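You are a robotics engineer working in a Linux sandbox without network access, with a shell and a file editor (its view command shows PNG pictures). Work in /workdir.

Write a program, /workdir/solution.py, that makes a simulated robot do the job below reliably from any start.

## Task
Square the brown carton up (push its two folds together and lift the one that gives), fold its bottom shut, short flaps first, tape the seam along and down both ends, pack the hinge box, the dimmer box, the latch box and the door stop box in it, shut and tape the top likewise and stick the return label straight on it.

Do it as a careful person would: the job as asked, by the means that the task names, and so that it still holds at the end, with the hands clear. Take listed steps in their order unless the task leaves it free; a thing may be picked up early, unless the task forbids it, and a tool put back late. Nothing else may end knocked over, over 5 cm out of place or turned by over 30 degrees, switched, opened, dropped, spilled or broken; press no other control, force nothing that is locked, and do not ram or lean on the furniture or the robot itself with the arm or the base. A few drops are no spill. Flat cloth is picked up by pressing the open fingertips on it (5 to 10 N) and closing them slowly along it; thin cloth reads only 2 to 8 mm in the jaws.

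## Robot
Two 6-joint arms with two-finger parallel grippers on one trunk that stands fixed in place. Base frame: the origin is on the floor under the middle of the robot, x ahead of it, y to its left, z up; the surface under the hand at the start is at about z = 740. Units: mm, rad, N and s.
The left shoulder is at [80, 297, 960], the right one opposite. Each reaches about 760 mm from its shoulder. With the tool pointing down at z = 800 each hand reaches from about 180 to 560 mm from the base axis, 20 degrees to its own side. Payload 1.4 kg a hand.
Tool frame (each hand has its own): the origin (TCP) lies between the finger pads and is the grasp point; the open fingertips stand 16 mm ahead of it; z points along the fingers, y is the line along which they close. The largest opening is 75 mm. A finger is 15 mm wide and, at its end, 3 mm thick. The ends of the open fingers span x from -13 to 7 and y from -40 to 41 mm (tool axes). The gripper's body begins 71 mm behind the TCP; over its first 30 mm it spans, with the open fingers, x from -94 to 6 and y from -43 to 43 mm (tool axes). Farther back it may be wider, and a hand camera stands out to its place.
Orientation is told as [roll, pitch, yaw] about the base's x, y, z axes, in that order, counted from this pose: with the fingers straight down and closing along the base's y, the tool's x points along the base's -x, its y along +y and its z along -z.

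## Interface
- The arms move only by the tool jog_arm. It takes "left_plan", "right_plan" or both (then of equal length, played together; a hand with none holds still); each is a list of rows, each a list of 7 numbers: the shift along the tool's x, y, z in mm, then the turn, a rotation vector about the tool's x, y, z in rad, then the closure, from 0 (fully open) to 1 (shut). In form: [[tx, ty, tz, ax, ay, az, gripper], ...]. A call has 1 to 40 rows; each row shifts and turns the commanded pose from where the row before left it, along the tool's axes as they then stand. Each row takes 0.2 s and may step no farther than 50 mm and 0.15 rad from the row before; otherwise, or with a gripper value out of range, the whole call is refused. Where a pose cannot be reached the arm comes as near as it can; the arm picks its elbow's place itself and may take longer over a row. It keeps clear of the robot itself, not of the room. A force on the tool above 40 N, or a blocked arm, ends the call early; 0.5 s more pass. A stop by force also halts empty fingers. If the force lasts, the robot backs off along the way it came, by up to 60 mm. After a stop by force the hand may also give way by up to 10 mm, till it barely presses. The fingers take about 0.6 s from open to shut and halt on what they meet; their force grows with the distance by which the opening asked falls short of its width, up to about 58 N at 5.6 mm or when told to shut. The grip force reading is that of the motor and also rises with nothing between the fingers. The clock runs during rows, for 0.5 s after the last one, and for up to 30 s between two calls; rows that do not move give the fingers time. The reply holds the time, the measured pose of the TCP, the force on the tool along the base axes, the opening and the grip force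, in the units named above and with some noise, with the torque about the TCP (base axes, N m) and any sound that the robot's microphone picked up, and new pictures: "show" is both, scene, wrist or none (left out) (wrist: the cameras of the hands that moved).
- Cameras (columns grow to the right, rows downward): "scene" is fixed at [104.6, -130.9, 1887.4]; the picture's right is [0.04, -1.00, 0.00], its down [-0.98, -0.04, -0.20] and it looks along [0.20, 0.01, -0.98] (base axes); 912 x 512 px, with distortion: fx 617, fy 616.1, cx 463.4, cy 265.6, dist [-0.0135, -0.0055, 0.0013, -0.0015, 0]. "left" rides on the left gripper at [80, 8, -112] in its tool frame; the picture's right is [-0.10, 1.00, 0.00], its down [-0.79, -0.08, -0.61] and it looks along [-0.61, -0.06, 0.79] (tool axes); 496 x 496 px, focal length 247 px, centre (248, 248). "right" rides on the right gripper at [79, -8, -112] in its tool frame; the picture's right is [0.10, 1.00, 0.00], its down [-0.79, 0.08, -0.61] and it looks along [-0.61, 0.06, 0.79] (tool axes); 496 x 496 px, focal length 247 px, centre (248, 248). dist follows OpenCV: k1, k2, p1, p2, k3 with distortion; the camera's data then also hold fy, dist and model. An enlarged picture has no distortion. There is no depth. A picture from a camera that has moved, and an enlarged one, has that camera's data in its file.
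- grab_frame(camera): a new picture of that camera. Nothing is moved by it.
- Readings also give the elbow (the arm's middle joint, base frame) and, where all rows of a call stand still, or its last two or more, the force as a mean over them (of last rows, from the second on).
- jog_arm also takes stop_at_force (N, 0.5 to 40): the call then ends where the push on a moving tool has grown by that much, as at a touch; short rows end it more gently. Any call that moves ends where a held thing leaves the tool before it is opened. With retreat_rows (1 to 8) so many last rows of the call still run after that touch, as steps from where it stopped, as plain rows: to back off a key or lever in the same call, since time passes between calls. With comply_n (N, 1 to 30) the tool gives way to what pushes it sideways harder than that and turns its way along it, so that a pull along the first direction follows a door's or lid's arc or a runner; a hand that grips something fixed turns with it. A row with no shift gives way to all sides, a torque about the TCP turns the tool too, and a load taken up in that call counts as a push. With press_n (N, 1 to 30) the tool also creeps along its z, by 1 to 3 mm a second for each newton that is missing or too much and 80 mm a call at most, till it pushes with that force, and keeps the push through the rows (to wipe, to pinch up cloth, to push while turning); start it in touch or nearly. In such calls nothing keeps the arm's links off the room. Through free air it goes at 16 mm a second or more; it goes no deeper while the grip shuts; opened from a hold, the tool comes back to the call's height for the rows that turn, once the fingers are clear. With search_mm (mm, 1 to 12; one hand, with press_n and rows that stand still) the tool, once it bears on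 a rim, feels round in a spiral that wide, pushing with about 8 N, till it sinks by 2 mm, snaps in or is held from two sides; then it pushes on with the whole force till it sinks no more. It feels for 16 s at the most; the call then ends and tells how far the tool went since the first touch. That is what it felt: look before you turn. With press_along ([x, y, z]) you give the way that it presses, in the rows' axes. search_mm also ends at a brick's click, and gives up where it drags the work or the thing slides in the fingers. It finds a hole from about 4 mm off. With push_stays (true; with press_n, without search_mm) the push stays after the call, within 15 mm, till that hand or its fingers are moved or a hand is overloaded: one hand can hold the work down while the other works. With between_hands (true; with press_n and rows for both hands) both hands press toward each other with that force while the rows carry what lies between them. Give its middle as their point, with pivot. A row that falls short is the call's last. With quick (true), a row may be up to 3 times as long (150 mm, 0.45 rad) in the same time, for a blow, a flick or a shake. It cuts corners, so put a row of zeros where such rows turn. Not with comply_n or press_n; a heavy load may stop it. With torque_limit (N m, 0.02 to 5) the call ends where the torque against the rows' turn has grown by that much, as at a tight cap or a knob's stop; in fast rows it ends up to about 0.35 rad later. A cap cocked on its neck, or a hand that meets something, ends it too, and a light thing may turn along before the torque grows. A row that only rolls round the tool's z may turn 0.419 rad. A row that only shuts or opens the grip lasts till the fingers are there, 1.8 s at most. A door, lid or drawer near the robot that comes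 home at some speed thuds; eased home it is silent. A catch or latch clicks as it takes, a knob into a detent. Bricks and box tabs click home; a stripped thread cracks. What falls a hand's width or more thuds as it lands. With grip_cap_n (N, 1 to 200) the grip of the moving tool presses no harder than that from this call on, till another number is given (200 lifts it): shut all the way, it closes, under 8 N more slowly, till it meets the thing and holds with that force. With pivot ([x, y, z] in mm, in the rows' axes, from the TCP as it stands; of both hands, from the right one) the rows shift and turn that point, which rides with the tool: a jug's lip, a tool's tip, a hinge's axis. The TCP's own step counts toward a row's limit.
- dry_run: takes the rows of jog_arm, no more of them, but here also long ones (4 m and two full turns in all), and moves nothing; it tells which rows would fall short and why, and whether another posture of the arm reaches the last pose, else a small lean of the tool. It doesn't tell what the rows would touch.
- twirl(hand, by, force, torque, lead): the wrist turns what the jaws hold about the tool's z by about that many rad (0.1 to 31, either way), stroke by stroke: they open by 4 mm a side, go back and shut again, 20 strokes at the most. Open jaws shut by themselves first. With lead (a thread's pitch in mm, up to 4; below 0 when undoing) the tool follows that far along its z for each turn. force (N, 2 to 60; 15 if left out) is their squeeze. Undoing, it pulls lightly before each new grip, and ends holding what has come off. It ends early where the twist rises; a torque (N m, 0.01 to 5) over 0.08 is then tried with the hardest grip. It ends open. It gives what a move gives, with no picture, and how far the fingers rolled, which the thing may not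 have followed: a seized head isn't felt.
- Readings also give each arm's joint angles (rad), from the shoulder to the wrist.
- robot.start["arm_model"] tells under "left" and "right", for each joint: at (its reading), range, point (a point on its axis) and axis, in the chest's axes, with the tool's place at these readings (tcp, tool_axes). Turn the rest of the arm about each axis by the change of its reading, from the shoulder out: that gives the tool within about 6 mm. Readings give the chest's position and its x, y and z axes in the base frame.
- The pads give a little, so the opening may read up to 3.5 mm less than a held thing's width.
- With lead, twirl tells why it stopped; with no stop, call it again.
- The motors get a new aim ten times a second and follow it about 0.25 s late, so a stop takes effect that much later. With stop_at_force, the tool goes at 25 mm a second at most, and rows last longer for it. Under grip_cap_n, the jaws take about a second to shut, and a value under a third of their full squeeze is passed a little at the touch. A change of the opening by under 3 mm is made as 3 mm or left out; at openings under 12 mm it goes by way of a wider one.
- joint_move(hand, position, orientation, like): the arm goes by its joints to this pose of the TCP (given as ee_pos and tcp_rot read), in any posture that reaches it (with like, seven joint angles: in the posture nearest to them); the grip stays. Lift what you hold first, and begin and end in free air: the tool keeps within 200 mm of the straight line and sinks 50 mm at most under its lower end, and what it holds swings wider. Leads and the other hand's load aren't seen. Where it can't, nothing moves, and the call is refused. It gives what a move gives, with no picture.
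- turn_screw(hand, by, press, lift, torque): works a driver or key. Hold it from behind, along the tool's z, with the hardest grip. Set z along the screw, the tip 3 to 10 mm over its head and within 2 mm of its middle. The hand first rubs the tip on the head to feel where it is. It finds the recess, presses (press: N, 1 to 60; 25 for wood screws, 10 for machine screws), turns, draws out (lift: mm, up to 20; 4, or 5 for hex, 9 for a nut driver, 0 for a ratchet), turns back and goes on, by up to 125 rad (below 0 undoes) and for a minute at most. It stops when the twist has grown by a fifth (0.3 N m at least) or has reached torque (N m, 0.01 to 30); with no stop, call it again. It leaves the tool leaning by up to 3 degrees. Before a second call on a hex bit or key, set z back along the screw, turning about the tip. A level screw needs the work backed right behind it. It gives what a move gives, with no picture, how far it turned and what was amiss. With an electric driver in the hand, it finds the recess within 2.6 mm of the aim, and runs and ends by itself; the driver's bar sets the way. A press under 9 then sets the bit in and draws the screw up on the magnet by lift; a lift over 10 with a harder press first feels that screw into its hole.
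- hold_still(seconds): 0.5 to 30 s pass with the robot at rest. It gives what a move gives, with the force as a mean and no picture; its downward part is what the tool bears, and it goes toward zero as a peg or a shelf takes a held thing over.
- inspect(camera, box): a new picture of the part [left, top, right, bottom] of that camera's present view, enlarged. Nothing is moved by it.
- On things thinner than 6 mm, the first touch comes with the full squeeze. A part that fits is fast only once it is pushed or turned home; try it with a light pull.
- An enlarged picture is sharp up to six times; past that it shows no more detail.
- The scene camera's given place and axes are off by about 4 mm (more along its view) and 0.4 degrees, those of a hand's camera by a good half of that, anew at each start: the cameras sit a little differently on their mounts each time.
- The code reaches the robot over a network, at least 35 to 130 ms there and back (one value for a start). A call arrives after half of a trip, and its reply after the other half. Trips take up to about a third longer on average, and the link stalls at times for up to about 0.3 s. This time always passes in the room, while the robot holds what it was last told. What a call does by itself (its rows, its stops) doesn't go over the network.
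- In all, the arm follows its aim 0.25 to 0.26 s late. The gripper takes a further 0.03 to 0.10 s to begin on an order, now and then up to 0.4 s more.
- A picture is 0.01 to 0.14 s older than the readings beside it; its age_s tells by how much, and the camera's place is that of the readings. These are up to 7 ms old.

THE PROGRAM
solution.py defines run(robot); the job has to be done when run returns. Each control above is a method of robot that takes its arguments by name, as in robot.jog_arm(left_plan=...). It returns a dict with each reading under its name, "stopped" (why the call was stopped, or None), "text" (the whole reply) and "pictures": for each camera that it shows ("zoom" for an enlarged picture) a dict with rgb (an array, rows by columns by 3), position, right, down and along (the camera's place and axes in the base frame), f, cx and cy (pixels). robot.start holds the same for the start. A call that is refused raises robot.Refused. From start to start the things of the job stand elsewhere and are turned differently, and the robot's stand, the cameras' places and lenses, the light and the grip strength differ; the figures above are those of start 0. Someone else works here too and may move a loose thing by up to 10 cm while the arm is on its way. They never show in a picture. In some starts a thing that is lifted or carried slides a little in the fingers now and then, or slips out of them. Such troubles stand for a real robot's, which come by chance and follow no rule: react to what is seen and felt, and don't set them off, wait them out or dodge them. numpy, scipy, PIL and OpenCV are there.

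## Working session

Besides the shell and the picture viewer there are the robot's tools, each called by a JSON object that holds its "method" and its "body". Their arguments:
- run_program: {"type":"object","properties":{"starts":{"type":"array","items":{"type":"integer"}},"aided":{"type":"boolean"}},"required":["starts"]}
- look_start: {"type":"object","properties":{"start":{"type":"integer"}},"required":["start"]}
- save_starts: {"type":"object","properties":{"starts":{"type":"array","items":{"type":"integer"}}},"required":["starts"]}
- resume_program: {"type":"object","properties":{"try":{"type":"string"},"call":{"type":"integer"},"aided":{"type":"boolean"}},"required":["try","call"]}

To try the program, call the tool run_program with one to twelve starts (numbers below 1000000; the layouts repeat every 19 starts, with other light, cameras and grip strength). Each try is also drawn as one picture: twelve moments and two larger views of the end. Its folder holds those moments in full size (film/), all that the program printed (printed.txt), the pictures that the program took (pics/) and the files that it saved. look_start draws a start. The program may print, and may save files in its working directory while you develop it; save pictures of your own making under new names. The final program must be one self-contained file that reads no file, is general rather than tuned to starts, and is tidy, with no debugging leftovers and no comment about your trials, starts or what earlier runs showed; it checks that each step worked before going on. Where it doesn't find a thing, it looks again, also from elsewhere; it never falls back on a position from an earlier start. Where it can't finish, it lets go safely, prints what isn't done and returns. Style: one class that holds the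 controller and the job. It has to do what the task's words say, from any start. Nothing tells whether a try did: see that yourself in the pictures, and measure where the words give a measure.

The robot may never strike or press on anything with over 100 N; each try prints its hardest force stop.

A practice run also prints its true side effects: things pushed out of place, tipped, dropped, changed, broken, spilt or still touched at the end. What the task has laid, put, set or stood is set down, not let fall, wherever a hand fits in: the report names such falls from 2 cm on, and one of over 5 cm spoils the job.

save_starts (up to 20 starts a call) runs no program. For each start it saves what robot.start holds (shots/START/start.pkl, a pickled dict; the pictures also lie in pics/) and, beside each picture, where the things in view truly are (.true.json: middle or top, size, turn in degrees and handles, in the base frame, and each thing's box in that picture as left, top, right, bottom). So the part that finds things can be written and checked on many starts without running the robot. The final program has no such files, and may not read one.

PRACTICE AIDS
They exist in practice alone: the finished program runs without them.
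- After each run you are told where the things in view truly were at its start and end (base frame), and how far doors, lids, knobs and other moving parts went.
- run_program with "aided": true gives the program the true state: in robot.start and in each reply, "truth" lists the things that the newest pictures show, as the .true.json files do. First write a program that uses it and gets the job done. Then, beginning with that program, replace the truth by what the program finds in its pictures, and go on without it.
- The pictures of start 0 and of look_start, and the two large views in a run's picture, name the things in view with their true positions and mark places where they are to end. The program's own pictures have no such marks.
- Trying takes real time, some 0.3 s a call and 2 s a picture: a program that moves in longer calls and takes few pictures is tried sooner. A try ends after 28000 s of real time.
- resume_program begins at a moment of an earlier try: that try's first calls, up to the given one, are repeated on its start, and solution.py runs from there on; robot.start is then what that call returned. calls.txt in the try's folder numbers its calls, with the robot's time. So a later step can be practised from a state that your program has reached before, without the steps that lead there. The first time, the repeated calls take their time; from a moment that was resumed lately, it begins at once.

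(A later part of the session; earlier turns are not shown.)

```bash
cd /workdir && cat src/22_seeing.py src/25_handling.py src/80_job.py
```

```text
    # ---- seeing

    def views_of(self, point, radius, cameras=("scene", "left", "right")):
        """Enlarged pictures round a point, from those cameras that have it in view."""
        views = []
        for camera in cameras:
            whole = self.scene if camera == "scene" else self.lens[camera]
            if camera != "scene":
                whole.pose = self.at(camera) @ self.mount[camera]
            middle = whole.project(point)
            if whole.inside(middle, -40):
                half = radius * whole.f[0] / max(radius, (point - whole.pose.p) @ whole.pose.R[:, 2])
                box = np.r_[np.maximum(middle - half, 0), np.minimum(middle + half, whole.size)]
                views.append(self.look(camera, box if (box[2:] - box[:2]).max() < 0.85 * whole.size[0] else None))
        return views

    def screened(self, views, *without):
        """The views, knowing what the arms and the known things hide in them."""
        for view in views:
            if view.balls is None:
                arms = {h: arm_balls(h, inverse(h, read)[0] + self.offset[h], width) for h, (read, width) in view.hands.items()}
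                view.balls = np.vstack([*arms.values(), *[chain(arms[h][-1], (70, 300 * SIDE[h], 940, 55), 4) for h in HANDS]])
            view.grey = self.grey.get(view.name)
        return [view.screen(self.blocks("table", *without)) for view in views]

    def learn_grey(self, views):
        """The colour of the table in each camera."""
        table = table_grid(np.arange(260, 620, 12), np.arange(-460, 500, 12))
        for name in ("scene",) + HANDS:
            found = np.vstack([v.sample(v.sees(table)[0], v.rgb)[v.sees(table)[1]] for v in self.screened(views) if v.name == name])
            self.grey[name] = np.median(found[np.ptp(found, axis=1) < 0.3 * found.max(1)], 0)

    @staticmethod
    def hints(views, colour, height, across, near, within):
        """Places where the cameras agree on a patch of a colour, at some height and of some size."""
        steps = np.arange(-within, within + 1, 8)
        grid = table_grid(near[0] + steps[abs(steps) < 560], near[1] + steps) + height * UP
        like, count = 0.0, 0.7
        for view in views:
            pixels, seen = view.sees(grid)
            like, count = like + seen * view.sample(pixels, view.likeness(colour)), count + seen
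        heat = cv2.GaussianBlur(like / count, (0, 0), across / 28) - 0.7 * cv2.GaussianBlur(like / count, (0, 0), across / 10)
        peaks = heat == cv2.dilate(heat, np.ones((across // 8 | 1,) * 2))
        return grid[peaks][np.argsort(-heat[peaks])[:4], :2]

    def search(self, name, views, near=(400, 0), within=760):
        """Fit a thing to the views, near where it was (within 0) or farther round. It is noted if they bear it out."""
        views, found = self.screened(views, name), []

        def spot(x):
            return spot_at(*x) + 2 * Carton.BOARD * self.in_carton(x) * UP

        for shape in SHAPES[name] if within else [self.shape[name]]:
            if within:
                seeds = [(*place, yaw) for place in self.hints(views, *shape.patch, near, within) for yaw in shape.yaws]
            else:
                seeds = [(*near[:2], self.spots[name].yaw())]
            found.append((*fit(views, lambda x: shape.parts(spot(x)), seeds, (40, 40, 30), max(30, shape.patch[2] / 3)), shape))
            if found[-1][1] > 0.5:
                break
        x, score, shape = max(found, key=lambda f: f[1])
        self.note("search", name, within, x, score * 100)
        if name in BOXES and name in self.spots:
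            x[2] = self.spots[name].yaw() + wrap(x[2] - self.spots[name].yaw(), 180)
        if score > (0.55 if name in self.spots and self.in_carton(self.spots[name].p) and not self.in_carton(x) else 0.28 if within else 0.36):
            self.put(name, spot(x), shape)
            return True
        return False

    def put(self, name, spot, shape=None):
        self.spots[name], self.shape[name] = spot, shape or self.shape[name]
        if name == "carton":
            self.carton = Carton(spot, None, 2)
        else:
            self.things[name] = self.shape[name].blocks(spot)

    def look_round(self, point, radius):
        """Pictures of a place from several sides, taken with the hands that are free."""
        views, free = [], [h for h in HANDS if self.held[h] is None and not self.aim(h).push.any()]
        for turn in (25, 0):
            for hand in free:
                self.watch(hand, point, turn)
            views += self.views_of(point, radius)
        return views

    def find(self, name):
        """Look for a thing where it was last seen, then round about, then from elsewhere. Tells how far it has moved."""
        was, radius = self.spots[name], 80 + self.shape[name].patch[2]
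        farthest = (was.p, 160) if name == "label" else ()
        self.need(self.search(name, self.views_of(was.p, radius), was.p, 0) or self.search(name, self.views_of(was.p, radius + 120), was.p, 160)
                  or self.search(name, self.look_round(was.p, 600), *farthest), "the %s is not to be seen" % name)
        return self.spots[name].off(was, radius / 3)

    def find_all(self, views):
        def look_again(name, place):
            views.extend(self.look_round(place, 600))
            return self.search(name, views, place, 340) or self.search(name, views)

        self.learn_grey(views)
        if self.search("leaflet", views) and abs(self.spots["leaflet"].yaw()) > 22:
            self.survey_aside(views, self.spots["leaflet"].yaw())
        for name in SHAPES:
            places = [self.spots.get("leaflet", spot_at(720, 0, 0))(-270, y, 0) for y in (-330, 330, 0)]
            self.need(self.search(name, views) or any(look_again(name, place) for place in places), "the %s is not to be seen" % name)
        self.homes = dict(self.spots)
        self.find_table(views)

    def find_table(self, views):
        """The table's outline, as far as things stand on it or it is seen bare beside them. The leaflet tells how it is turned."""
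        corners, frame = np.vstack([b.corners() for b in self.blocks("table", "trunk")]), self.spots["leaflet"]
        low, high = np.percentile(frame.inv()(corners), (0, 100), 0)
        grid = frame(table_grid(np.arange(low[0] + 40, high[0], 10), np.arange(low[1] - 110, high[1] + 110, 10)) - TABLE * UP)
        votes = np.zeros(grid.shape[:2])
        for view in self.screened(views):
            pixels, seen = view.sees(grid)
            shade = np.log((view.sample(pixels, cv2.blur(view.rgb, (3, 3))) + 1.0) / view.grey)
            votes += seen * np.where((np.ptp(shade, axis=2) < 0.15) & (abs(shade.mean(2)) < 0.5), 1, -1.5)
        self.table = cv2.convexHull(np.float32(np.vstack([corners, grid[cv2.erode(votes, np.ones((5, 5))) > 0]])[:, :2]))

    def find_carton(self, views=None):
        """Measure where the carton is, how square, and which of the guesses holds. Tells how far it has moved."""
        def measure(guess, ring):
            here = vec(*guess.spot.p[:2], guess.spot.yaw(), guess.square)
            loose = 15 if guess.square > 10 and max(*guess.upper, *guess.lower) < 70 else 0.2
            shifts = 60 * np.arange(-ring, ring + 1)
            seeds = [here + change for change in product(shifts, shifts, (0, -30, 30) if ring == 2 else (0,), (0,))]
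            x, score = fit(views, lambda x: guess.moved(spot_at(*x[:3]), x[3]).blocks(), seeds, (40, 40, 20, loose))
            self.note("carton", ring, x, score * 100)
            return guess.moved(spot_at(*x[:3]), max(x[3], 2)), score - 0.04 * (guess is not was) - 0.08 * (ring == 1)

        was, found = self.carton, []
        for ring, enough in enumerate((0.6, 0.42, 0.4)):
            views = self.screened(self.look_round(was.pose.p, 380) if ring == 2 else views or self.views_of(was.pose.p, 260), "carton")
            found += [measure(guess, ring) for guess in [was] + self.guesses]
            carton, score = max(found, key=lambda f: f[1])
            if score > enough:
                self.put_carton(carton)
                self.guesses = []
                return carton.spot.off(was.spot, 100)
        raise Failed("the carton is not to be seen")

    def see_carton(self):
        """The carton as it is seen with both hands out of the way."""
        if self.seen_at != self.last["time"]:
            for hand in HANDS:
                self.watch(hand, self.carton.pose.p)
            self.find_carton()
            self.seen_at = self.last["time"]
        return self.carton

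    def find_held(self, hand):
        """Measure how a thing sits in the hand."""
        name, tool, hold = self.carried[hand], self.at(hand), self.hold[hand]
        views = self.screened(self.views_of((tool @ hold.inv())(0, 0, 25), 50 + self.shape[name].patch[2]))

        def held(x):
            return hold @ Pose(x[:3], rot(np.radians(x[3:])))

        x, score = fit(views, lambda x: self.shape[name].parts(tool @ held(x).inv()), [(0, 0, 0, 0, pitch, 0) for pitch in (0, -8, 8)],
                       (8, 1.5, 6, 1.5, 8, 1.5), 16)
        self.note("held", x, score * 100)
        self.need(score > 0.25 and self.still_holds(hand), "the %s is not seen in the hand" % name)
        self.carry(hand, name, held(x))

    # ---- taking things and setting them down

    def carry(self, hand, name, hold):
        """Note what the hand holds, and its pose from the thing's spot."""
        shape = self.shape[name]
        self.hold[hand], self.carried[hand], self.things[name] = hold, name, []
        self.load[hand], self.held[hand] = (shape.weight, hold.inv()(shape.middle)), placed(hold.inv(), shape.balls)

    def unload(self, hand, spot=None):
        name = self.carried[hand]
        self.put(name, spot or self.spots[name])
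        self.carried[hand] = self.load[hand] = self.held[hand] = None

    def gripping(self, hand):
        return self.width(hand) > 6 and self.last[hand + "_grasp_force"] > 4

    def still_holds(self, hand):
        size = self.shape[self.carried[hand]].looks[0].size
        return self.gripping(hand) and size[1] - 6.5 < self.width(hand) < abs(self.hold[hand].R[1:, 1]) @ size[1:] + 6.5

    def take(self, hand, name, grasp):
        """Grip a thing and lift it. Returns False if it no longer lies where it was seen."""
        shape = self.shape[name]
        goal, opening = self.spots[name] @ grasp, max(55, shape.width + 16)
        up = self.way_up(hand, goal, opening, self.blocks())[0]
        self.travel(hand, goal + up, opening)
        if self.find(name) > 12:
            return False
        self.travel(hand, goal + up, opening)
        goal = self.spots[name] @ grasp
        goal += self.settle(within=1.5, **{hand: goal + 0.55 * up})[hand]
        self.go(hand, goal, speed=50, rest=1)
        self.jaws(hand, 0, rest=6, grip_cap_n=shape.squeeze)
        hold = self.spots[name].inv() @ self.at(hand)
        self.carry(hand, name, hold + grasp.R[:, 1] * ((grasp.p - hold.p) @ grasp.R[:, 1]))
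        self.note("gripped", name)
        self.need(self.still_holds(hand), "the %s was missed" % name)
        up = self.way_up(hand, self.spots[name] @ self.hold[hand], None, self.blocks("table"))[0]
        self.need(self.go(hand, goal + up, speed=60, rest=2) and self.still_holds(hand), "the %s slipped out" % name)
        return True

    def set_down(self, hand, spot=None):
        """Set the held thing down on a spot or else in the carton, and go back up."""
        def plan():
            if not spot:
                return self.way_in()
            up = self.way_up(hand, spot @ self.hold[hand], None, self.blocks("table"))[0]
            return [spot + up + 5 * UP, spot + up * 12 / up[2], spot]

        name = self.carried[hand]
        self.travel(hand, plan()[0] @ self.hold[hand], speed=170)
        self.find_held(hand)
        places = plan()
        poses = [place @ self.hold[hand] for place in places]
        trim = self.settle(within=2, **{hand: poses[0]})[hand]
        for pose in poses[1:-1]:
            self.need(self.go(hand, pose + trim, speed=80, rest=1), "the %s slipped out" % name)
            self.note("down", self.at(hand).p - pose.p)
            self.on_track(hand, within=16)
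            trim += np.clip(0.7 * (pose.p - self.at(hand).p), -4, 4)
        self.go(hand, poses[-1] + trim, speed=40)
        self.load[hand] = None
        self.go(hand, poses[-1] + trim * (1, 1, 0) - 3 * UP, rest=2)
        self.note("put", self.at(hand).p - poses[-1].p)
        self.need(spot or self.at(hand).p[2] < poses[-1].p[2] + 10, "the %s landed on something" % name)
        self.release(hand, places[-1])
        self.go(hand, poses[-1] + self.way_up(hand, poses[-1], None, self.blocks("table"))[0] if spot else poses[-2::-1], speed=90)

    def release(self, hand, spot=None):
        opening = max(45, self.shape[self.carried[hand]].width + 7)
        self.unload(hand, spot)
        self.jaws(hand, opening, grip_cap_n=200)

    def put_back(self, hand):
        """Lower the held thing onto the spot that it came from. It may hang askew, so the hand feels when it bears."""
        pose = self.spots[self.carried[hand]] @ self.hold[hand]
        self.travel(hand, self.raised(hand, 104, pose), speed=170)
        for up in range(92, -5, -12):
            if not self.go(hand, pose + up * UP, speed=60) or self.miss(hand)[2] > 12:
                break
        self.release(hand)
        self.go(hand, self.raised(hand, 70), speed=90)

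    def slide(self, name, start, end, force, **points):
        """Slide a flat thing along the table under fingertips that press on it, each on one of some points of its top."""
        ways = {}
        for hand in points:
            def way(point, dip, roll):
                tips = [start(point) + 30 * UP] + [start.toward(end, t)(point) for t in np.linspace(0, 1, 13)]
                return [tip_at(tip, pointing(heading(tip - BASE[hand]), dip, roll)) for tip in tips]

            ways[hand] = way(*self.choose(hand, way, product(points[hand], (65, 52, 78, 42, 33, 25), (0, 45, -45, 90, -90)), self.blocks(name), 0,
                                          touching=30, enough=14, what="the " + name))
        self.travel_both(**{h: (way[0], 0) for h, way in ways.items()})
        self.need((self.find_carton() if name == "carton" else self.find(name)) < 14, "the %s was moved" % name)
        self.travel_both(**{h: (way[0], 0) for h, way in ways.items()})
        self.move(**{h: way[1] for h, way in ways.items()}, speed=50)
        for k in (1, *range(1, 14), 13):
            poses = {h: way[k] + np.clip(self.at(h)(0, 0, 16) - way[k](0, 0, 16), -12, 6) * UP for h, way in ways.items()}
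            self.firm(**{h: pose.pushing(-force * UP, pose(0, 0, 16)) for h, pose in poses.items()}, cap=0.75 * force, free=dict.fromkeys(ways, UP))
            self.note("slide", k)
        self.ease()
        self.move(**{h: [way[-1], self.raised(h, 45, way[-1])] for h, way in ways.items()}, speed=60)
        self.put(name, end)

    def back_off(self, *hands):
        """Stop pushing and draw the hands up. What they still carry is put back, and what they have lost is looked for."""
        names = [self.carried[h] for h in hands if self.carried[h]]
        for hand in hands:
            if self.carried[hand] and not self.gripping(hand):
                self.unload(hand)
        self.ease(*hands)
        self.point.update({h: vec(0, 0, 16) for h in hands})
        self.move(**{h: self.at(h) for h in hands}, rest=3,
                  grip={h: min(self.grip[h], 0.6) for h in hands if not self.carried[h] and self.width(h) > 1})
        for hand in hands:
            tip = self.aim(hand)(0, 0, 16)
            rise = max(60, TABLE + 225 - tip[2]) if self.in_carton(tip) else 60
            self.go(hand, [self.raised(hand, rise * t) for t in (1 / 3, 2 / 3, 1)], speed=80)
        for hand in hands:
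            if self.carried[hand]:
                self.put_back(hand)
        for name in names:
            self.find(name)

    def repeat(self, step, done, what, hands=HANDS, tries=5):
        """Take a step till its result is there. After a mishap the hands back off first."""
        mishap = False
        for attempt in range(tries + 1):
            try:
                if mishap:
                    self.back_off(*hands)
                mishap = False
                if done():
                    return
                if attempt < tries:
                    step()
            except Failed as trouble:
                print("While %s, %s." % (what, trouble))
                mishap = True
        raise Failed("%s did not succeed" % what)

    # ---- the job

    def get_ready(self):
        self.find_all(self.survey())
        self.plan_spots()
        self.make_room()

    def make_room(self):
        """Move boxes out of the carton's way."""
        def in_the_way():
            return [name for name in self.loose() if distance(self.things[name][0].balls(), self.zone) < 12]

        self.repeat(lambda: self.shift_box(in_the_way()[0]), lambda: not in_the_way(), "making room", [self.packer], 10)

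    def open_carton(self):
        self.repeat(self.slide_carton, lambda: self.see_carton().spot is self.flat_spot(), "sliding the carton round")
        self.repeat(lambda: self.break_open() if self.carton.square < 12 else self.bend_over(), lambda: self.see_carton().square > 68,
                    "squaring the carton up", tries=6)

    def set_upright(self, spot, height):
        self.repeat(lambda: self.stand_up(spot, height), lambda: self.see_carton().height, "standing the carton up")

    def bottom_up(self):
        self.rest = self.gun_rest()
        self.move_gun(self.rest)
        self.set_upright(Pose(self.fold_spot.p, self.carton.spot.R), Carton.ON_FLAPS)

    def close(self):
        self.repeat(self.seal, self.taped, "shutting and taping", tries=4)

    def turn_over(self):
        """Lay the carton over and stand it up again, far enough in for its swinging foot to come down on the table."""
        spot = self.turn_spot
        inward = np.clip(75 - self.on_table(spot(-Carton.HALF[0], 0, 0)), 10, min(60, 495 - spot.p[0]))
        self.repeat(lambda: self.topple(spot @ Pose((35, 0, 0))), lambda: not self.see_carton().height, "laying the carton over")
        self.set_upright(spot @ Pose((inward, 0, 0)), Carton.ON_BOTTOM)

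    def centre_carton(self):
        spot = self.pack_spots[0]
        self.repeat(lambda: self.turn_carton(spot), lambda: self.carton.spot.off(spot, 100) < 42, "shifting the carton", [self.packer])

    def pack(self):
        self.centre_carton()
        self.repeat(self.pack_next, lambda: not self.loose(), "packing", [self.packer], 20)
        self.centre_carton()

    def label(self):
        """Turn the carton so that the right hand can lay the label along the seam, and stick it on."""
        here, around = self.carton.spot, self.blocks("table", "trunk", "carton", *BOXES)
        spot, _ = self.best(self.spots_round(450, -25, 100, range(-45, 61, 15), range(-20, 81, 20)),
                            lambda spot, _: min(self.standing_room(here.toward(spot, t), around) for t in (0.3, 0.6, 1)), 16)
        self.repeat(lambda: self.swivel(spot), lambda: self.see_carton().spot.yaw() > 90, "turning the carton")
        self.repeat(self.stick_label, self.labelled, "sticking the label on", tries=3)

    def put_gun_back(self):
        self.move_gun(self.homes["gun"])
        self.watch("right", self.carton.pose.p)

    def stages(self):
        return [("finding the things", self.get_ready), ("squaring the carton up", self.open_carton), ("standing it bottom up", self.bottom_up),
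                ("shutting and taping the bottom", self.close), ("turning it over", self.turn_over), ("packing the boxes", self.pack),
                ("shutting and taping the top", self.close), ("putting the tape gun back", self.put_gun_back),
                ("sticking the label on", self.label)]

    def run(self):
        """Do the job. If a stage can't be done, let go, put the gun back and tell what is left."""
        stages = self.stages()
        for n, (_, stage) in enumerate(stages):
            try:
                stage()
            except Failed as trouble:
                print("Stopped: %s. Not done: %s." % (trouble, "; ".join(what for what, _ in stages[n:])))
                return self.leave_off()
        print("The carton is packed, taped and labelled.")

    def leave_off(self):
        try:
            self.back_off(*HANDS)
            if self.homes:
                self.put_gun_back()
        except Failed as trouble:
            print("While clearing up, %s." % trouble)
```

```bash
cd /workdir && cat runs/097_start18/log.txt | head -30; cat dev/notes.sh; grep -n "" runs/097_start18/notes.txt | sed -n '1,3p' | cut -c1-260; wc -l runs/097_start18/notes.txt; ls runs/097_start18 | head -20
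```

```text
#1 jog_arm {'left_plan': 1, 'right_plan': 1} | time: 1.0 left_ee_pos: [314.6, 348.2, 977.9] left_tcp_rot: [0.012, 0.002, 0.005] left_force: [-5.4, -0.9, -3.9] left_ft_torque: [0.01, -0.04, 0.01] left_grip_width: 0.0 left_grasp_force: 39.3 left_joint angles: [-0.155, 0.115, 0.0, 1.712, 1.314, 1.583, -0.148] left_elbow: [110.1, 307.9, 1222.0] right_ee_pos: [304.8, -299.3, 977.4] right_tcp_rot: [0.005, 0.002, 0.0] right_force: [2.5, -1.2, 0.1] right_ft_torque: [-0.05, -0.04, 0.01] right_grip_width: 0.0 right_grasp_force: 39.7 right_joint angles: [0.0, 0.065, 0.0, 1.768, 1.311, 1.566, 0.0] right_elbow: [97.1, -300.0, 1222.9] left joints allow a turn about the tool's z of: [1.92, -2.269] right joints allow a turn about the tool's z of: [2.094, -2.094] chest position: [0.1, 0.0, 960.0] chest axes: [[1.0, 0.0, 0.0], [0.0, 1.0, 0.0], [0.0, 0.0, 1.0]]
#2 jog_arm {'left_plan': 7, 'right_plan': 7} | time: 3.1 left_ee_pos: [227.2, 430.4, 1029.0] left_tcp_rot: [0.007, -0.438, 0.0] left_force: [0.7, 0.3, 0.0] left_mean force: [1.25, 0.1, 2.13] left_ft_torque: [0.03, 0.0, 0.02] left_grip_width: 0.0 left_grasp_force: 39.9 left_joint angles: [-0.757, -0.389, 0.0, 1.944, 1.253, 1.279, -0.707] left_elbow: [2.1, 245.1, 1204.1] right_ee_pos: [229.5, -429.0, 1027.8] right_tcp_rot: [-0.003, -0.435, 0.002] right_force: [0.6, -0.8, 1.1] right_mean force: [0.52, -0.01, 1.09] right_ft_torque: [0.0, -0.08, -0.07] right_grip_width: 0.0 right_grasp_force: 39.5 right_joint angles: [-0.745, -0.384, 0.0, 1.944, 1.251, 1.283, -0.698] right_elbow: [2.0, -247.0, 1205.0] left joints allow a turn about the tool's z of: [1.396, -3.142] right joints allow a turn about the tool's z of: [3.142, -1.396] chest position: [0.1, 0.0, 960.0] chest axes: [[1.0, 0.0, 0.0], [0.0, 1.0, 0.0], [0.0, 0.0, 1.0]]
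#3 grab_frame {'camera': 'left'} | taken
#4 grab_frame {'camera': 'right'} | taken
#5 jog_arm {'left_plan': 10, 'right_plan': 10} | time: 6.0 left_ee_pos: [398.1, 402.8, 941.7] left_tcp_rot: [0.211, -0.595, -1.077] left_force: [-0.8, 0.3, 0.6] left_mean force: [-1.26, -0.1, 0.12] left_ft_torque: [0.02, 0.05, 0.01] left_grip_width: 0.0 left_grasp_force: 39.0 left_joint angles: [-0.445, 0.091, 0.0, 1.923, 0.843, 1.004, -1.375] left_elbow: [99.8, 319.0, 1223.0] right_ee_pos: [396.2, -400.0, 939.7] right_tcp_rot: [-0.204, -0.602, 1.072] right_force: [-0.9, 0.5, -1.7] right_mean force: [-2.56, 1.32, -1.18] right_ft_torque: [0.0, 0.07, 0.02] right_grip_width: 0.0 right_grasp_force: 39.0 right_joint angles: [-0.445, 0.086, 0.0, 1.937, 0.838, 0.997, -1.368] right_elbow: [98.0, -318.0, 1222.9] left joints allow a turn about the tool's z of: [0.524, -3.665] right joints allow a turn about the tool's z of: [3.665, -0.524] chest position: [0.1, 0.0, 960.0] chest axes: [[1.0, 0.0, 0.0], [0.0, 1.0, 0.0], [0.0, 0.0, 1.0]]
#6 grab_frame {'camera': 'left'} | taken
#7 grab_frame {'camera': 'right'} | taken
#8 jog_arm {'left_plan': 15, 'right_plan': 15} | time: 10.0 left_ee_pos: [328.9, 167.8, 1060.4] left_tcp_rot: [-0.421, -0.564, 0.668] left_force: [0.1, 0.6, -1.7] left_mean force: [0.2, 1.11, -1.88] left_ft_torque: [-0.04, -0.03, -0.06] left_grip_width: 0.0 left_grasp_force: 39.4 left_joint angles: [0.504, -0.34, 0.0, 1.899, 0.951, 1.866, 0.951] left_elbow: [-0.1, 333.1, 1209.0] right_ee_pos: [329.2, -171.0, 1058.2] right_tcp_rot: [0.414, -0.565, -0.667] right_force: [-0.4, -0.8, -0.3] right_mean force: [0.09, -0.6, -1.81] right_ft_torque: [0.01, 0.01, -0.01] right_grip_width: 0.0 right_grasp_force: 39.3 right_joint angles: [0.494, -0.344, 0.0, 1.908, 0.946, 1.866, 0.942] right_elbow: [-1.0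, -333.0, 1208.9] left joints allow a turn about the tool's z of: [3.316, -1.047] right joints allow a turn about the tool's z of: [1.047, -3.316] chest position: [0.1, 0.0, 960.0] chest axes: [[1.0, 0.0, 0.0], [0.0, 1.0, 0.0], [0.0, 0.0, 1.0]]
#9 grab_frame {'camera': 'left'} | taken
#10 grab_frame {'camera': 'right'} | taken
#11 jog_arm {'left_plan': 9, 'right_plan': 9} | time: 12.7 left_ee_pos: [397.8, 149.8, 910.8] left_tcp_rot: [-0.003, -0.091, 1.131] left_force: [-0.6, 0.1, -0.3] left_mean force: [-1.19, 0.28, -0.42] left_ft_torque: [0.05, 0.06, -0.03] left_grip_width: 0.0 left_grasp_force: 39.5 left_joint angles: [0.34, 0.4, 0.0, 1.607, 1.122, 1.66, 1.471] left_elbow: [175.9, 259.0, 1203.0] right_ee_pos: [400.0, -148.2, 911.1] right_tcp_rot: [0.004, -0.089, -1.127] right_force: [0.9, -0.1, -0.2] right_mean force: [-1.82, -0.71, -1.03] right_ft_torque: [0.01, -0.02, 0.01] right_grip_width: 0.0 right_grasp_force: 39.5 right_joint angles: [0.342, 0.41, 0.0, 1.592, 1.129, 1.658, 1.468] right_elbow: [177.9, -258.1, 1202.1] left joints allow a turn about the tool's z of: [3.665, -0.524] right joints allow a turn about the tool's z of: [0.524, -3.665] chest position: [0.1, 0.0, 960.0] chest axes: [[1.0, 0.0, 0.0], [0.0, 1.0, 0.0], [0.0, 0.0, 1.0]]
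#12 grab_frame {'camera': 'left'} | taken
#13 grab_frame {'camera': 'right'} | taken
#14 jog_arm {'left_plan': 15, 'right_plan': 15} | time: 16.6 left_ee_pos: [209.9, 188.0, 961.4] left_tcp_rot: [0.464, -0.398, -0.624] left_force: [1.7, -1.5, 0.6] left_mean force: [0.38, -1.39, 0.88] left_ft_torque: [-0.07, -0.01, 0.0] left_grip_width: 0.0 left_grasp_force: 38.5 left_joint angles: [1.052, -0.374, 0.0, 2.253, 1.107, 2.155, 0.476] left_elbow: [22.1, 366.0, 1206.1] right_ee_pos: [209.9, -190.2, 958.5] right_tcp_rot: [-0.473, -0.395, 0.627] right_force: [1.0, 1.6, 0.8] right_mean force: [1.01, 1.97, 1.8] right_ft_torque: [-0.01, 0.03, -0.03] right_grip_width: 0.0 right_grasp_force: 39.6 right_joint angles: [1.051, -0.374, 0.0, 2.265, 1.1, 2.159, 0.475] right_elbow: [22.2, -366.0, 1206.0] left joints allow a turn about the tool's z of: [2.793, -1.571] right joints allow a turn about the tool's z of: [1.571, -2.793] chest position: [0.1, 0.0, 960.0] chest axes: [[1.0, 0.0, 0.0], [0.0, 1.0, 0.0], [0.0, 0.0, 1.0]]
#15 grab_frame {'camera': 'left'} | taken
#16 grab_frame {'camera': 'right'} | taken
#17 jog_arm {'left_plan': 12, 'right_plan': 12} | time: 20.0 left_ee_pos: [340.2, 329.1, 1012.7] left_tcp_rot: [-0.527, -0.154, 0.352] left_force: [-1.0, -0.6, -0.3] left_mean force: [-1.85, -1.64, -1.53] left_ft_torque: [0.07, 0.02, 0.05] left_grip_width: 0.0 left_grasp_force: 40.1 left_joint angles: [-0.401, 0.052, 0.0, 1.714, 1.251, 1.037, -0.056] left_elbow: [91.1, 313.0, 1224.2] right_ee_pos: [339.5, -332.8, 1010.5] right_tcp_rot: [0.527, -0.154, -0.351] right_force: [-1.6, 2.4, -0.8] right_mean force: [-3.7, 2.27, -2.66] right_ft_torque: [-0.05, -0.02, -0.03] right_grip_width: 0.0 right_grasp_force: 39.8 right_joint angles: [-0.414, 0.058, 0.0, 1.717, 1.25, 1.037, -0.07] right_elbow: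 [92.0, -314.0, 1223.9] left joints allow a turn about the tool's z of: [2.094, -2.269] right joints allow a turn about the tool's z of: [2.269, -2.094] chest position: [0.1, 0.0, 960.0] chest axes: [[1.0, 0.0, 0.0], [0.0, 1.0, 0.0], [0.0, 0.0, 1.0]]
#18 grab_frame {'camera': 'left'} | taken
#19 grab_frame {'camera': 'right'} | taken
#20 jog_arm {'left_plan': 8, 'right_plan': 8} | time: 22.5 left_ee_pos: [250.5, 495.4, 989.4] left_tcp_rot: [-0.003, -0.176, -0.351] left_force: [1.7, 1.5, 2.0] left_mean force: [0.9, -0.32, 0.25] left_ft_torque: [-0.05, 0.01, 0.06] left_grip_width: 0.0 left_grasp_force: 39.1 left_joint angles: [-0.752, 0.007, 0.0, 1.761, 1.297, 1.412, -1.096] left_elbow: [76.0, 315.0, 1224.0] right_ee_pos: [253.5, -500.4, 990.5] right_tcp_rot: [-0.002, -0.177, 0.351] right_force: [1.1, -0.9, 0.4] right_mean force: [1.58, -1.19, 0.69] right_ft_torque: [0.01, -0.08, 0.03] right_grip_width: 0.0 right_grasp_force: 39.4 right_joint angles: [-0.757, 0.024, 0.0, 1.74, 1.297, 1.414, -1.101] right_elbow: [78.9, -318.0, 1224.0] left joints allow a turn about the tool's z of: [0.873, -3.316] right joints allow a turn about the tool's z of: [3.316, -0.873] chest position: [0.1, 0.0, 960.0] chest axes: [[1.0, 0.0, 0.0], [0.0, 1.0, 0.0], [0.0, 0.0, 1.0]]
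#21 grab_frame {'camera': 'left'} | taken
#22 grab_frame {'camera': 'right'} | taken
#23 grab_frame {'camera': 'scene'} | taken
#24 jog_arm {'right_plan': 10} | time: 44.1 left_ee_pos: [250.6, 495.3, 989.3] left_tcp_rot: [-0.005, -0.175, -0.351] left_force: [-0.2, -0.2, -0.2] left_ft_torque: [0.0, 0.01, 0.05] left_grip_width: 0.0 left_grasp_force: 40.1 left_joint angles: [-0.752, 0.009, 0.0, 1.761, 1.297, 1.412, -1.096] left_elbow: [76.0, 315.0, 1224.0] right_ee_pos: [-66.8, -559.4, 992.1] right_tcp_rot: [-0.056, -0.222, -0.822] right_force: [0.7, 2.0, -0.8] right_ft_torque: [-0.01, 0.02, 0.0] right_grip_width: 0.0 right_grasp_force: 39.2 right_joint angles: [-1.991, 0.002, 0.0, 1.759, 1.241, 1.389, -1.15] right_elbow: [52.2, -318.0, 1224.1] right joints allow a turn about the tool's z of: [3.491, -0.873] chest position: [0.1, 0.0, 960.0] chest axes: [[1.0, 0.0, 0.0], [0.0, 1.0, 0.0], [0.0, 0.0, 1.0]]
#25 jog_arm {'right_plan': 2} | time: 45.1 left_ee_pos: [250.6, 495.3, 989.3] left_tcp_rot: [-0.005, -0.175, -0.351] left_force: [-0.3, -0.8, 0.2] left_mean force: [0.43, -0.29, -0.09] left_ft_torque: [0.01, 0.01, 0.02] left_grip_width: 0.0 left_grasp_force: 39.6 left_joint angles: [-0.752, 0.009, 0.0, 1.761, 1.297, 1.412, -1.096] left_elbow: [76.0, 315.0, 1224.0] right_ee_pos: [-66.5, -559.5, 992.1] right_tcp_rot: [-0.056, -0.222, -0.822] right_force: [0.7, -0.4, 0.8] right_mean force: [-0.12, -0.06, -0.11] right_ft_torque: [0.02, -0.04, 0.02] right_grip_width: 0.0 right_grasp_force: 39.2 right_joint angles: [-1.991, 0.0, 0.0, 1.759, 1.241, 1.389, -1.15] right_elbow: [52.2, -318.0, 1224.1] right joints allow a turn about the tool's z of: [3.491, -0.873] chest position: [0.1, 0.0, 960.0] chest axes: [[1.0, 0.0, 0.0], [0.0, 1.0, 0.0], [0.0, 0.0, 1.0]]
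#26 grab_frame {'camera': 'right'} | taken
#27 jog_arm {'right_plan': 7} | time: 47.3 left_ee_pos: [250.6, 495.4, 989.3] left_tcp_rot: [-0.005, -0.175, -0.351] left_force: [0.4, 0.1, 0.2] left_ft_torque: [0.02, -0.01, 0.03] left_grip_width: 0.0 left_grasp_force: 38.8 left_joint angles: [-0.752, 0.009, 0.0, 1.761, 1.297, 1.412, -1.096] left_elbow: [76.0, 315.0, 1224.0] right_ee_pos: [126.3, -580.6, 1012.6] right_tcp_rot: [0.538, -0.236, -1.538] right_force: [-0.5, 0.1, -0.7] right_ft_torque: [-0.03, -0.01, 0.05] right_grip_width: 0.0 right_grasp_force: 39.5 right_joint angles: [-1.634, 0.031, 0.0, 1.738, 1.194, 1.014, -0.11] right_elbow: [57.9, -328.1, 1224.1] right joints allow a turn about the tool's z of: [2.269, -1.92] chest position: [0.1, 0.0, 960.0] chest axes: [[1.0, 0.0, 0.0], [0.0, 1.0, 0.0], [0.0, 0.0, 1.0]]
#28 jog_arm {'right_plan': 2} | time: 48.4 left_ee_pos: [250.6, 495.4, 989.3] left_tcp_rot: [-0.005, -0.175, -0.351] left_force: [-0.1, -0.7, 0.1] left_mean force: [0.27, -0.64, -0.15] left_ft_torque: [-0.03, 0.01, 0.04] left_grip_width: 0.0 left_grasp_force: 39.8 left_joint angles: [-0.752, 0.009, 0.0, 1.761, 1.297, 1.412, -1.096] left_elbow: [76.0, 315.0, 1224.0] right_ee_pos: [126.2, -580.6, 1012.6] right_tcp_rot: [0.538, -0.236, -1.538] right_force: [-0.4, -0.4, -0.9] right_mean force: [-0.66, 0.36, -0.36] right_ft_torque: [0.02, 0.02, -0.01] right_grip_width: 0.0 right_grasp_force: 39.1 right_joint angles: [-1.634, 0.031, 0.0, 1.738, 1.194, 1.014, -0.11] right_elbow: [57.9, -328.1, 1224.1] right joints allow a turn about the tool's z of: [2.269, -1.92] chest position: [0.1, 0.0, 960.0] chest axes: [[1.0, 0.0, 0.0], [0.0, 1.0, 0.0], [0.0, 0.0, 1.0]]
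#29 grab_frame {'camera': 'right'} | taken
#30 jog_arm {'right_plan': 11} | time: 51.4 left_ee_pos: [250.6, 495.4, 989.3] left_tcp_rot: [-0.005, -0.175, -0.351] left_force: [0.2, -0.7, -0.7] left_ft_torque: [-0.01, -0.02, 0.02] left_grip_width: 0.0 left_grasp_force: 39.2 left_joint angles: [-0.752, 0.009, 0.0, 1.761, 1.297, 1.412, -1.096] left_elbow: [76.0, 315.0, 1224.0] right_ee_pos: [221.9, -402.1, 958.7] right_tcp_rot: [-0.434, -0.417, -0.574] right_force: [2.4, -1.4, -0.2] right_ft_torque: [0.06, -0.02, 0.05] right_grip_width: 0.0 right_grasp_force: 39.8 right_joint angles: [-0.175, -0.396, 0.0, 2.272, 1.058, 2.129, 0.433] right_elbow: [-19.9, -286.0, 1203.9] right joints allow a turn about the tool's z of: [1.745, -2.793] chest position: [0.1, 0.0, 960.0] chest axes: [[1.0, 0.0, 0.0], [0.0, 1.0, 0.0], [0.0, 0.0, 1.0]]
#!/bin/bash
# notes.sh run from to
awk -v a=$2 -v b=$3 '{n=substr($1,2)+0; if(n>=a&&n<=b) print}' /workdir/runs/$1*/notes.txt | sed -E 's/  +/ /g; s/ P\(0,0,0\)//g'
1:#23 calibrated 5139 54.2 [ 2.1 -0.2  0.6 -4.9 -1.3  0.3] [-2.5  1.4 -0.7  3.1  1.5  2.4] |l e(0,-5,-1) P(0,0,0) w0 |r e(3,-1,0) P(0,0,0) w0
2:#23 search leaflet 760 [ 440.5 -481.7  -45.5] 64.8 |l e(0,-5,-1) P(0,0,0) w0 |r e(3,-1,0) P(0,0,0) w0
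3:#45 calibrated 13883 55.9 [ 2.3 -0.1  0.8 -5.1 -1.3  0.4] [-2.6  1.6 -0.4  2.7  1.6  2.4] |l e(1,-5,-1) P(0,0,0) w0 |r e(1,-2,1) P(0,0,0) w0
136 runs/097_start18/notes.txt
calls.txt
ck_c137.pk
ck_c142.pk
ck_c164.pk
ck_c169.pk
ck_c197.pk
ck_c202.pk
ck_c232.pk
ck_c252.pk
ck_c264.pk
ck_c276.pk
ck_c288.pk
ck_cal.pk
ck_found.pk
ck_g055.pk
ck_g077.pk
ck_g100.pk
ck_g121.pk
film
film.png
```

```bash
cd /workdir && grep -nE "carton|styles|press|open|bend|slide" runs/097_start18/notes.txt | cut -c1-230 | sed -n '1,110p'
```

```text
11:#45 search carton 760 [ 266.4 -184.1  -45.7] 76.8 |l e(1,-5,-1) P(0,0,0) w0 |r e(1,-2,1) P(0,0,0) w0
42:#140 carton 0 [ 267.  -181.6  -45.1    1.9] 63.0 |l e(1,1,-1) P(0,0,0) w75 |r e(1,-3,2) P(0,0,0) w75
43:#140 carton #140 (267,-182,-45) sq2 sc62 err(1,-14,-2,0) (0,0,0,0) (0,0,0,0)
44:#145 carton 0 [ 268.8 -181.1  -45.6    2. ] 72.5 |l e(1,0,0) P(0,0,0) w0 |r e(2,-1,2) P(0,0,0) w0
45:#145 carton 0 [ 268.8 -181.1  -45.6    2. ] 72.5 |l e(1,0,0) P(0,0,0) w0 |r e(2,-1,2) P(0,0,0) w0
46:#145 carton 0 [ 324.1 -116.8  -43.9    2. ] -8.9 |l e(1,0,0) P(0,0,0) w0 |r e(2,-1,2) P(0,0,0) w0
47:#145 carton #145 (269,-181,-46) sq2 sc-8 err(2,-12,-2,0) (0,0,0,0) (0,0,0,0)
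48:#147 slide 1 |l e(-1,4,-5) P(0,0,-12) w0 |r e(-3,-2,-3) P(0,0,-12) w0
49:#148 slide 1 |l e(-1,3,0) P(0,0,-12) w0 |r e(-2,-2,0) P(1,0,-12) w0
50:#149 slide 2 |l e(-8,-13,0) P(0,-1,-12) w0 |r e(-21,-14,0) P(1,1,-12) w0
51:#150 slide 3 |l e(-3,-5,0) P(1,0,-12) w0 |r e(0,2,0) P(5,4,-12) w0
52:#151 slide 4 |l e(-4,-10,0) P(1,1,-12) w0 |r e(5,4,-1) P(5,4,-12) w0
53:#152 slide 5 |l e(-3,-11,0) P(1,2,-12) w0 |r e(5,3,-2) P(4,3,-12) w0
54:#153 slide 6 |l e(-2,-9,0) P(1,3,-12) w0 |r e(3,4,-1) P(3,3,-12) w0
55:#154 slide 7 |l e(-1,-10,0) P(2,4,-12) w0 |r e(-1,4,-1) P(3,2,-12) w0
56:#155 slide 8 |l e(0,-9,0) P(1,5,-12) w0 |r e(-2,3,-1) P(3,1,-12) w0
57:#156 slide 9 |l e(2,-5,0) P(1,6,-12) w0 |r e(-1,4,0) P(3,1,-12) w0
58:#157 slide 10 |l e(2,-4,0) P(1,7,-12) w0 |r e(-4,2,-1) P(3,1,-12) w0
59:#158 slide 11 |l e(2,-1,0) P(1,7,-12) w0 |r e(-4,3,-1) P(3,1,-12) w0
60:#159 slide 12 |l e(2,0,0) P(0,7,-12) w0 |r e(-4,1,0) P(4,0,-12) w0
61:#160 slide 13 |l e(1,1,0) P(0,7,-12) w0 |r e(-2,1,0) P(4,0,-12) w0
62:#161 slide 13 |l e(1,1,0) P(0,7,-12) w0 |r e(-2,1,0) P(4,0,-12) w0
63:#167 carton 0 [420.6 -22.1 -17.2   2. ] 76.4 |l e(1,4,-1) P(0,0,0) w75 |r e(2,0,0) P(0,0,0) w75
64:#167 carton #167 (421,-22,-17) sq2 sc76 err(1,-19,-2,0) (0,0,0,0) (0,0,0,0)
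65:#167 styles {'left': ((0, 25, 28, 0), 15.0), 'right': ((0, 35, 4, 0), np.float64(8.372835694281349))} |l e(1,4,-1) P(0,0,0) w75 |r e(2,0,0) P(0,0,0) w75
66:#172 carton 0 [414.4 -19.4 -17.2   1.9] 74.4 |l e(-1,2,4) P(0,0,0) w0 |r e(2,0,1) P(0,0,0) w0
67:#172 carton #172 (414,-19,-17) sq2 sc74 err(-5,-18,-2,0) (0,0,0,0) (0,0,0,0)
68:#178 press 2 [0 1] 409.6 |l e(1,5,2) P(0,0,-1) w0 |r e(1,-2,0) P(0,0,0) w0
69:#179 press 2 [8 1] 400.9 |l e(-1,2,3) P(-2,-8,-1) w0 |r e(3,3,1) P(2,8,0) w0
70:#180 press 4 [8] 400.8 |l e(-5,2,-6) P(-2,-8,0) w0 |r e(1,2,-1) P(2,8,0) w0
71:#181 press 4 [8] 400.8 |l e(-5,2,-6) P(-2,-8,0) w0 |r e(1,2,-1) P(2,8,0) w0
72:#182 press 10 [8] 400.6 |l e(-5,2,-6) P(-2,-8,0) w0 |r e(0,2,-1) P(2,8,0) w0
73:#183 press 10 [15] 396.4 |l e(-8,1,-5) P(-4,-14,0) w0 |r e(3,3,1) P(4,14,-1) w0
74:#184 press 13 [20] 390.3 |l e(-15,1,-8) P(-6,-19,0) w0 |r e(12,4,7) P(6,19,-1) w0
75:#185 open 18.0 387.4 |l e(-21,3,-12) P(-5,-15,0) w0 |r e(28,5,16) P(5,15,-2) w0
76:#186 open 24.5 387.2 |l e(5,-4,-1) P(-2,-11,1) w0 |r e(2,2,-2) P(3,12,-5) w0
77:#187 open 31.0 384.1 |l e(8,-5,4) P(-2,-8,2) w0 |r e(-11,2,-8) P(1,9,-3) w0
78:#188 open 38 376.0 |l e(1,0,2) P(-2,-5,2) w0 |r e(-4,3,-3) P(1,8,-2) w0
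79:#189 open 46 363.9 |l e(0,0,1) P(-2,-4,2) w0 |r e(3,5,1) P(1,6,-1) w0
80:#190 open 55 352.3 |l e(-1,0,1) P(-2,-3,2) w0 |r e(-1,3,-1) P(0,4,-1) w0
81:#191 open 64 340.5 |l e(-2,1,-1) P(-1,-2,2) w0 |r e(-3,-1,-3) P(0,2,-1) w0
82:#192 open 73 324.6 |l e(-1,2,0) P(-1,-1,1) w0 |r e(-4,-3,-2) P(0,2,0) w0
83:#193 open 82 306.2 |l e(1,2,0) P(0,-1,1) w0 |r e(-4,-3,-2) P(0,2,-1) w0
84:#194 open 91 281.9 |l e(1,1,0) P(0,-1,1) w0 |r e(-2,-1,-1) P(0,2,-2) w0
85:#200 carton 0 [417.3 -17.6 -16.5  27. ] 69.4 |l e(-1,-1,-1) P(0,0,0) w75 |r e(3,-2,0) P(0,0,0) w75
86:#200 carton 0 [416.2 -23.  -16.3   2.1] 44.4 |l e(-1,-1,-1) P(0,0,0) w75 |r e(3,-2,0) P(0,0,0) w75
87:#200 carton 0 [417.3 -17.7 -16.5  27. ] 69.5 |l e(-1,-1,-1) P(0,0,0) w75 |r e(3,-2,0) P(0,0,0) w75
88:#200 carton #200 (417,-18,-17) sq26 sc69 err(2,-16,-3,-1) (0,0,0,0) (0,0,0,0)
89:#200 styles {'left': ((0, 25, 28, 0), 15.0), 'right': ((0, 35, 24, 40.0), np.float64(10.484220985424685))} |l e(-1,-1,-1) P(0,0,0) w75 |r e(3,-2,0) P(0,0,0) w75
90:#205 carton 0 [415.3 -17.6 -16.5  25.8] 76.0 |l e(0,1,3) P(0,0,0) w0 |r e(3,0,0) P(0,0,0) w40
91:#205 carton #205 (415,-18,-17) sq25 sc75 err(0,-17,-3,-2) (0,0,0,0) (0,0,0,0)
92:#211 press 25.8 [0 1] 391.1 |l e(1,7,1) P(0,0,-1) w0 |r e(1,-2,0) P(0,0,0) w40
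93:#212 press 25.8 [1.5 1. ] 388.9 |l e(0,5,2) P(0,-1,-1) w0 |r e(2,-1,1) P(0,1,0) w40
94:#213 open 35.1 377.5 |l e(0,3,0) P(-1,-2,-1) w0 |r e(1,3,1) P(1,2,-1) w40
95:#214 open 44.4 362.9 |l e(-5,1,-6) P(-1,-3,-1) w0 |r e(3,3,2) P(1,2,-1) w40
96:#215 open 53.6 343.2 |l e(-7,-1,-4) P(-1,-3,1) w0 |r e(4,5,3) P(0,2,-1) w40
97:#216 open 62.9 328.7 |l e(-6,-3,-2) P(-1,-3,1) w0 |r e(-1,0,0) P(0,2,0) w41
98:#217 open 72.2 317.5 |l e(-2,2,-1) P(0,-2,2) w0 |r e(-2,-1,-4) P(0,1,-1) w41
99:#218 open 81.5 298.6 |l e(2,0,3) P(0,-2,2) w0 |r e(-3,-4,-3) P(-1,1,-1) w40
100:#219 open 90.7 278.5 |l e(2,1,3) P(0,-2,1) w0 |r e(-2,-4,-3) P(0,1,-2) w40
101:#220 open 100.0 255.4 |l e(-1,0,-1) P(0,-2,0) w0 |r e(-1,-1,-3) P(1,2,-2) w40
102:#223 bend 108 |l e(1,1,1) P(0,0,0) w74 |r e(-6,-9,-11) P(0,1,-4) w40
103:#224 bend 116 |l e(1,1,1) P(0,0,0) w74 |r e(-5,-4,-7) P(0,1,-2) w40
104:#225 bend 124 |l e(1,1,1) P(0,0,0) w74 |r e(2,2,3) P(0,1,0) w40
105:#226 bend 131 |l e(1,1,1) P(0,0,0) w74 |r e(3,1,4) P(0,1,0) w40
106:#227 bend 136 |l e(1,1,1) P(0,0,0) w74 |r e(1,-2,-1) P(0,1,-1) w40
107:#228 bend 137 |l e(1,1,1) P(0,0,0) w74 |r e(-3,-1,-3) P(0,1,-2) w40
108:#235 carton 0 [431.2 -54.1  -5.3  73.5] -11.9 |l e(0,1,0) P(0,0,0) w74 |r e(3,0,0) P(0,0,0) w75
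109:#235 carton 0 [440.2  -0.6   0.1  22.6] -4.9 |l e(0,1,0) P(0,0,0) w74 |r e(3,0,0) P(0,0,0) w75
110:#235 carton 0 [431.5 -37.7  -7.5  38.2] 5.5 |l e(0,1,0) P(0,0,0) w74 |r e(3,0,0) P(0,0,0) w75
111:#235 carton 0 [441.1  -5.8   0.2  20.9] -1.6 |l e(0,1,0) P(0,0,0) w74 |r e(3,0,0) P(0,0,0) w75
112:#235 carton 1 [441.8  93.4  -6.7  50.9] -10.7 |l e(0,1,0) P(0,0,0) w74 |r e(3,0,0) P(0,0,0) w75
113:#235 carton 1 [440.2  -1.3   0.2  22.8] -5.7 |l e(0,1,0) P(0,0,0) w74 |r e(3,0,0) P(0,0,0) w75
114:#235 carton 1 [431.6 -37.6  -7.6  38.1] 5.6 |l e(0,1,0) P(0,0,0) w74 |r e(3,0,0) P(0,0,0) w75
115:#235 carton 1 [440.9  -6.2   0.2  21.4] -3.2 |l e(0,1,0) P(0,0,0) w74 |r e(3,0,0) P(0,0,0) w75
116:#243 carton 2 [444.9 108.5  -8.7  93.6] 2.8 |l e(1,2,1) P(0,0,0) w74 |r e(3,0,0) P(0,0,0) w75
117:#243 carton 2 [303.1 219.1  -4.1  33.3] 11.3 |l e(1,2,1) P(0,0,0) w74 |r e(3,0,0) P(0,0,0) w75
118:#243 carton 2 [447.9 156.7  -8.8  34.8] 5.7 |l e(1,2,1) P(0,0,0) w74 |r e(3,0,0) P(0,0,0) w75
119:#243 carton 2 [457.5 203.8  -9.8  35.8] 50.1 |l e(1,2,1) P(0,0,0) w74 |r e(3,0,0) P(0,0,0) w75
120:#243 carton #243 (457,204,-10) sq35 sc50 err(12,-28,-3,-2) (0,0,0,0) (0,0,0,0)
121:#243 styles {'left': ((0, 25, 28, 0), 15.0), 'right': ((0, 35, 24, 40.0), 15.0)} |l e(1,2,1) P(0,0,0) w74 |r e(3,0,0) P(0,0,0) w75
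123:#255 carton 0 [457.9 212.5  -9.7  36.5] 71.7 |l e(0,-1,-2) P(0,0,0) w75 |r e(2,-4,1) P(0,0,0) w75
124:#255 carton #255 (458,212,-10) sq36 sc71 err(11,-20,-3,-2) (0,0,0,0) (0,0,1,0)
125:#255 styles {'left': ((0, 25, 28, 0), 15.0), 'right': ((0, 35, 24, 40.0), 15.0)} |l e(0,-1,-2) P(0,0,0) w75 |r e(2,-4,1) P(0,0,0) w75
127:#267 carton 0 [457.3 214.5  -9.5  36.9] 73.7 |l e(1,-2,-1) P(0,0,0) w75 |r e(3,-1,-2) P(0,0,0) w75
128:#267 carton #267 (457,215,-10) sq36 sc73 err(10,-18,-2,-1) (0,0,0,0) (0,0,1,0)
129:#267 styles {'left': ((0, 25, 28, 0), 15.0), 'right': ((0, 35, 24, 40.0), 15.0)} |l e(1,-2,-1) P(0,0,0) w75 |r e(3,-1,-2) P(0,0,0) w75
131:#279 carton 0 [456.8 214.7  -9.4  37.1] 72.9 |l e(1,0,-1) P(0,0,0) w75 |r e(2,1,1) P(0,0,0) w75
132:#279 carton #279 (457,215,-9) sq37 sc72 err(9,-18,-2,-1) (0,0,0,0) (0,0,1,0)
133:#279 styles {'left': ((0, 25, 28, 0), 15.0), 'right': ((0, 35, 24, 40.0), 15.0)} |l e(1,0,-1) P(0,0,0) w75 |r e(2,0,1) P(0,0,0) w75
135:#291 carton 0 [457.1 214.4  -9.5  37. ] 73.0 |l e(2,-1,-1) P(0,0,0) w75 |r e(2,0,0) P(0,0,0) w75
136:#291 carton #291 (457,214,-10) sq37 sc73 err(10,-18,-2,-1) (0,0,0,0) (0,0,1,0)
```

```bash
cd /workdir && cat dev/v.py | head -30; python3 dev/v.py 4 450 097_18:218-236
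```

```text
exec(open('/workdir/dev/lib.py').read())
"""v.py cols width run:n,n,a-b ..."""
ims=[]; W=int(sys.argv[2])
for a in sys.argv[3:]:
    run,ns=a.split(':'); run=run.replace('_','_start'); N=[n for x in ns.split(',') for n in range(int(x.split('-')[0]),int(x.split('-')[-1])+1)]
    for k in viewlist(run):
        if k in N: v=loadview(run,k); f=W/max(v.rgb.shape); im=cv2.resize(v.rgb,None,fx=f,fy=f,interpolation=cv2.INTER_AREA); cv2.putText(im,'%d %s'%(k,v.name),(2,12),0,.45,(255,255,0)); ims.append(im)
tile(ims,int(sys.argv[1]))
```

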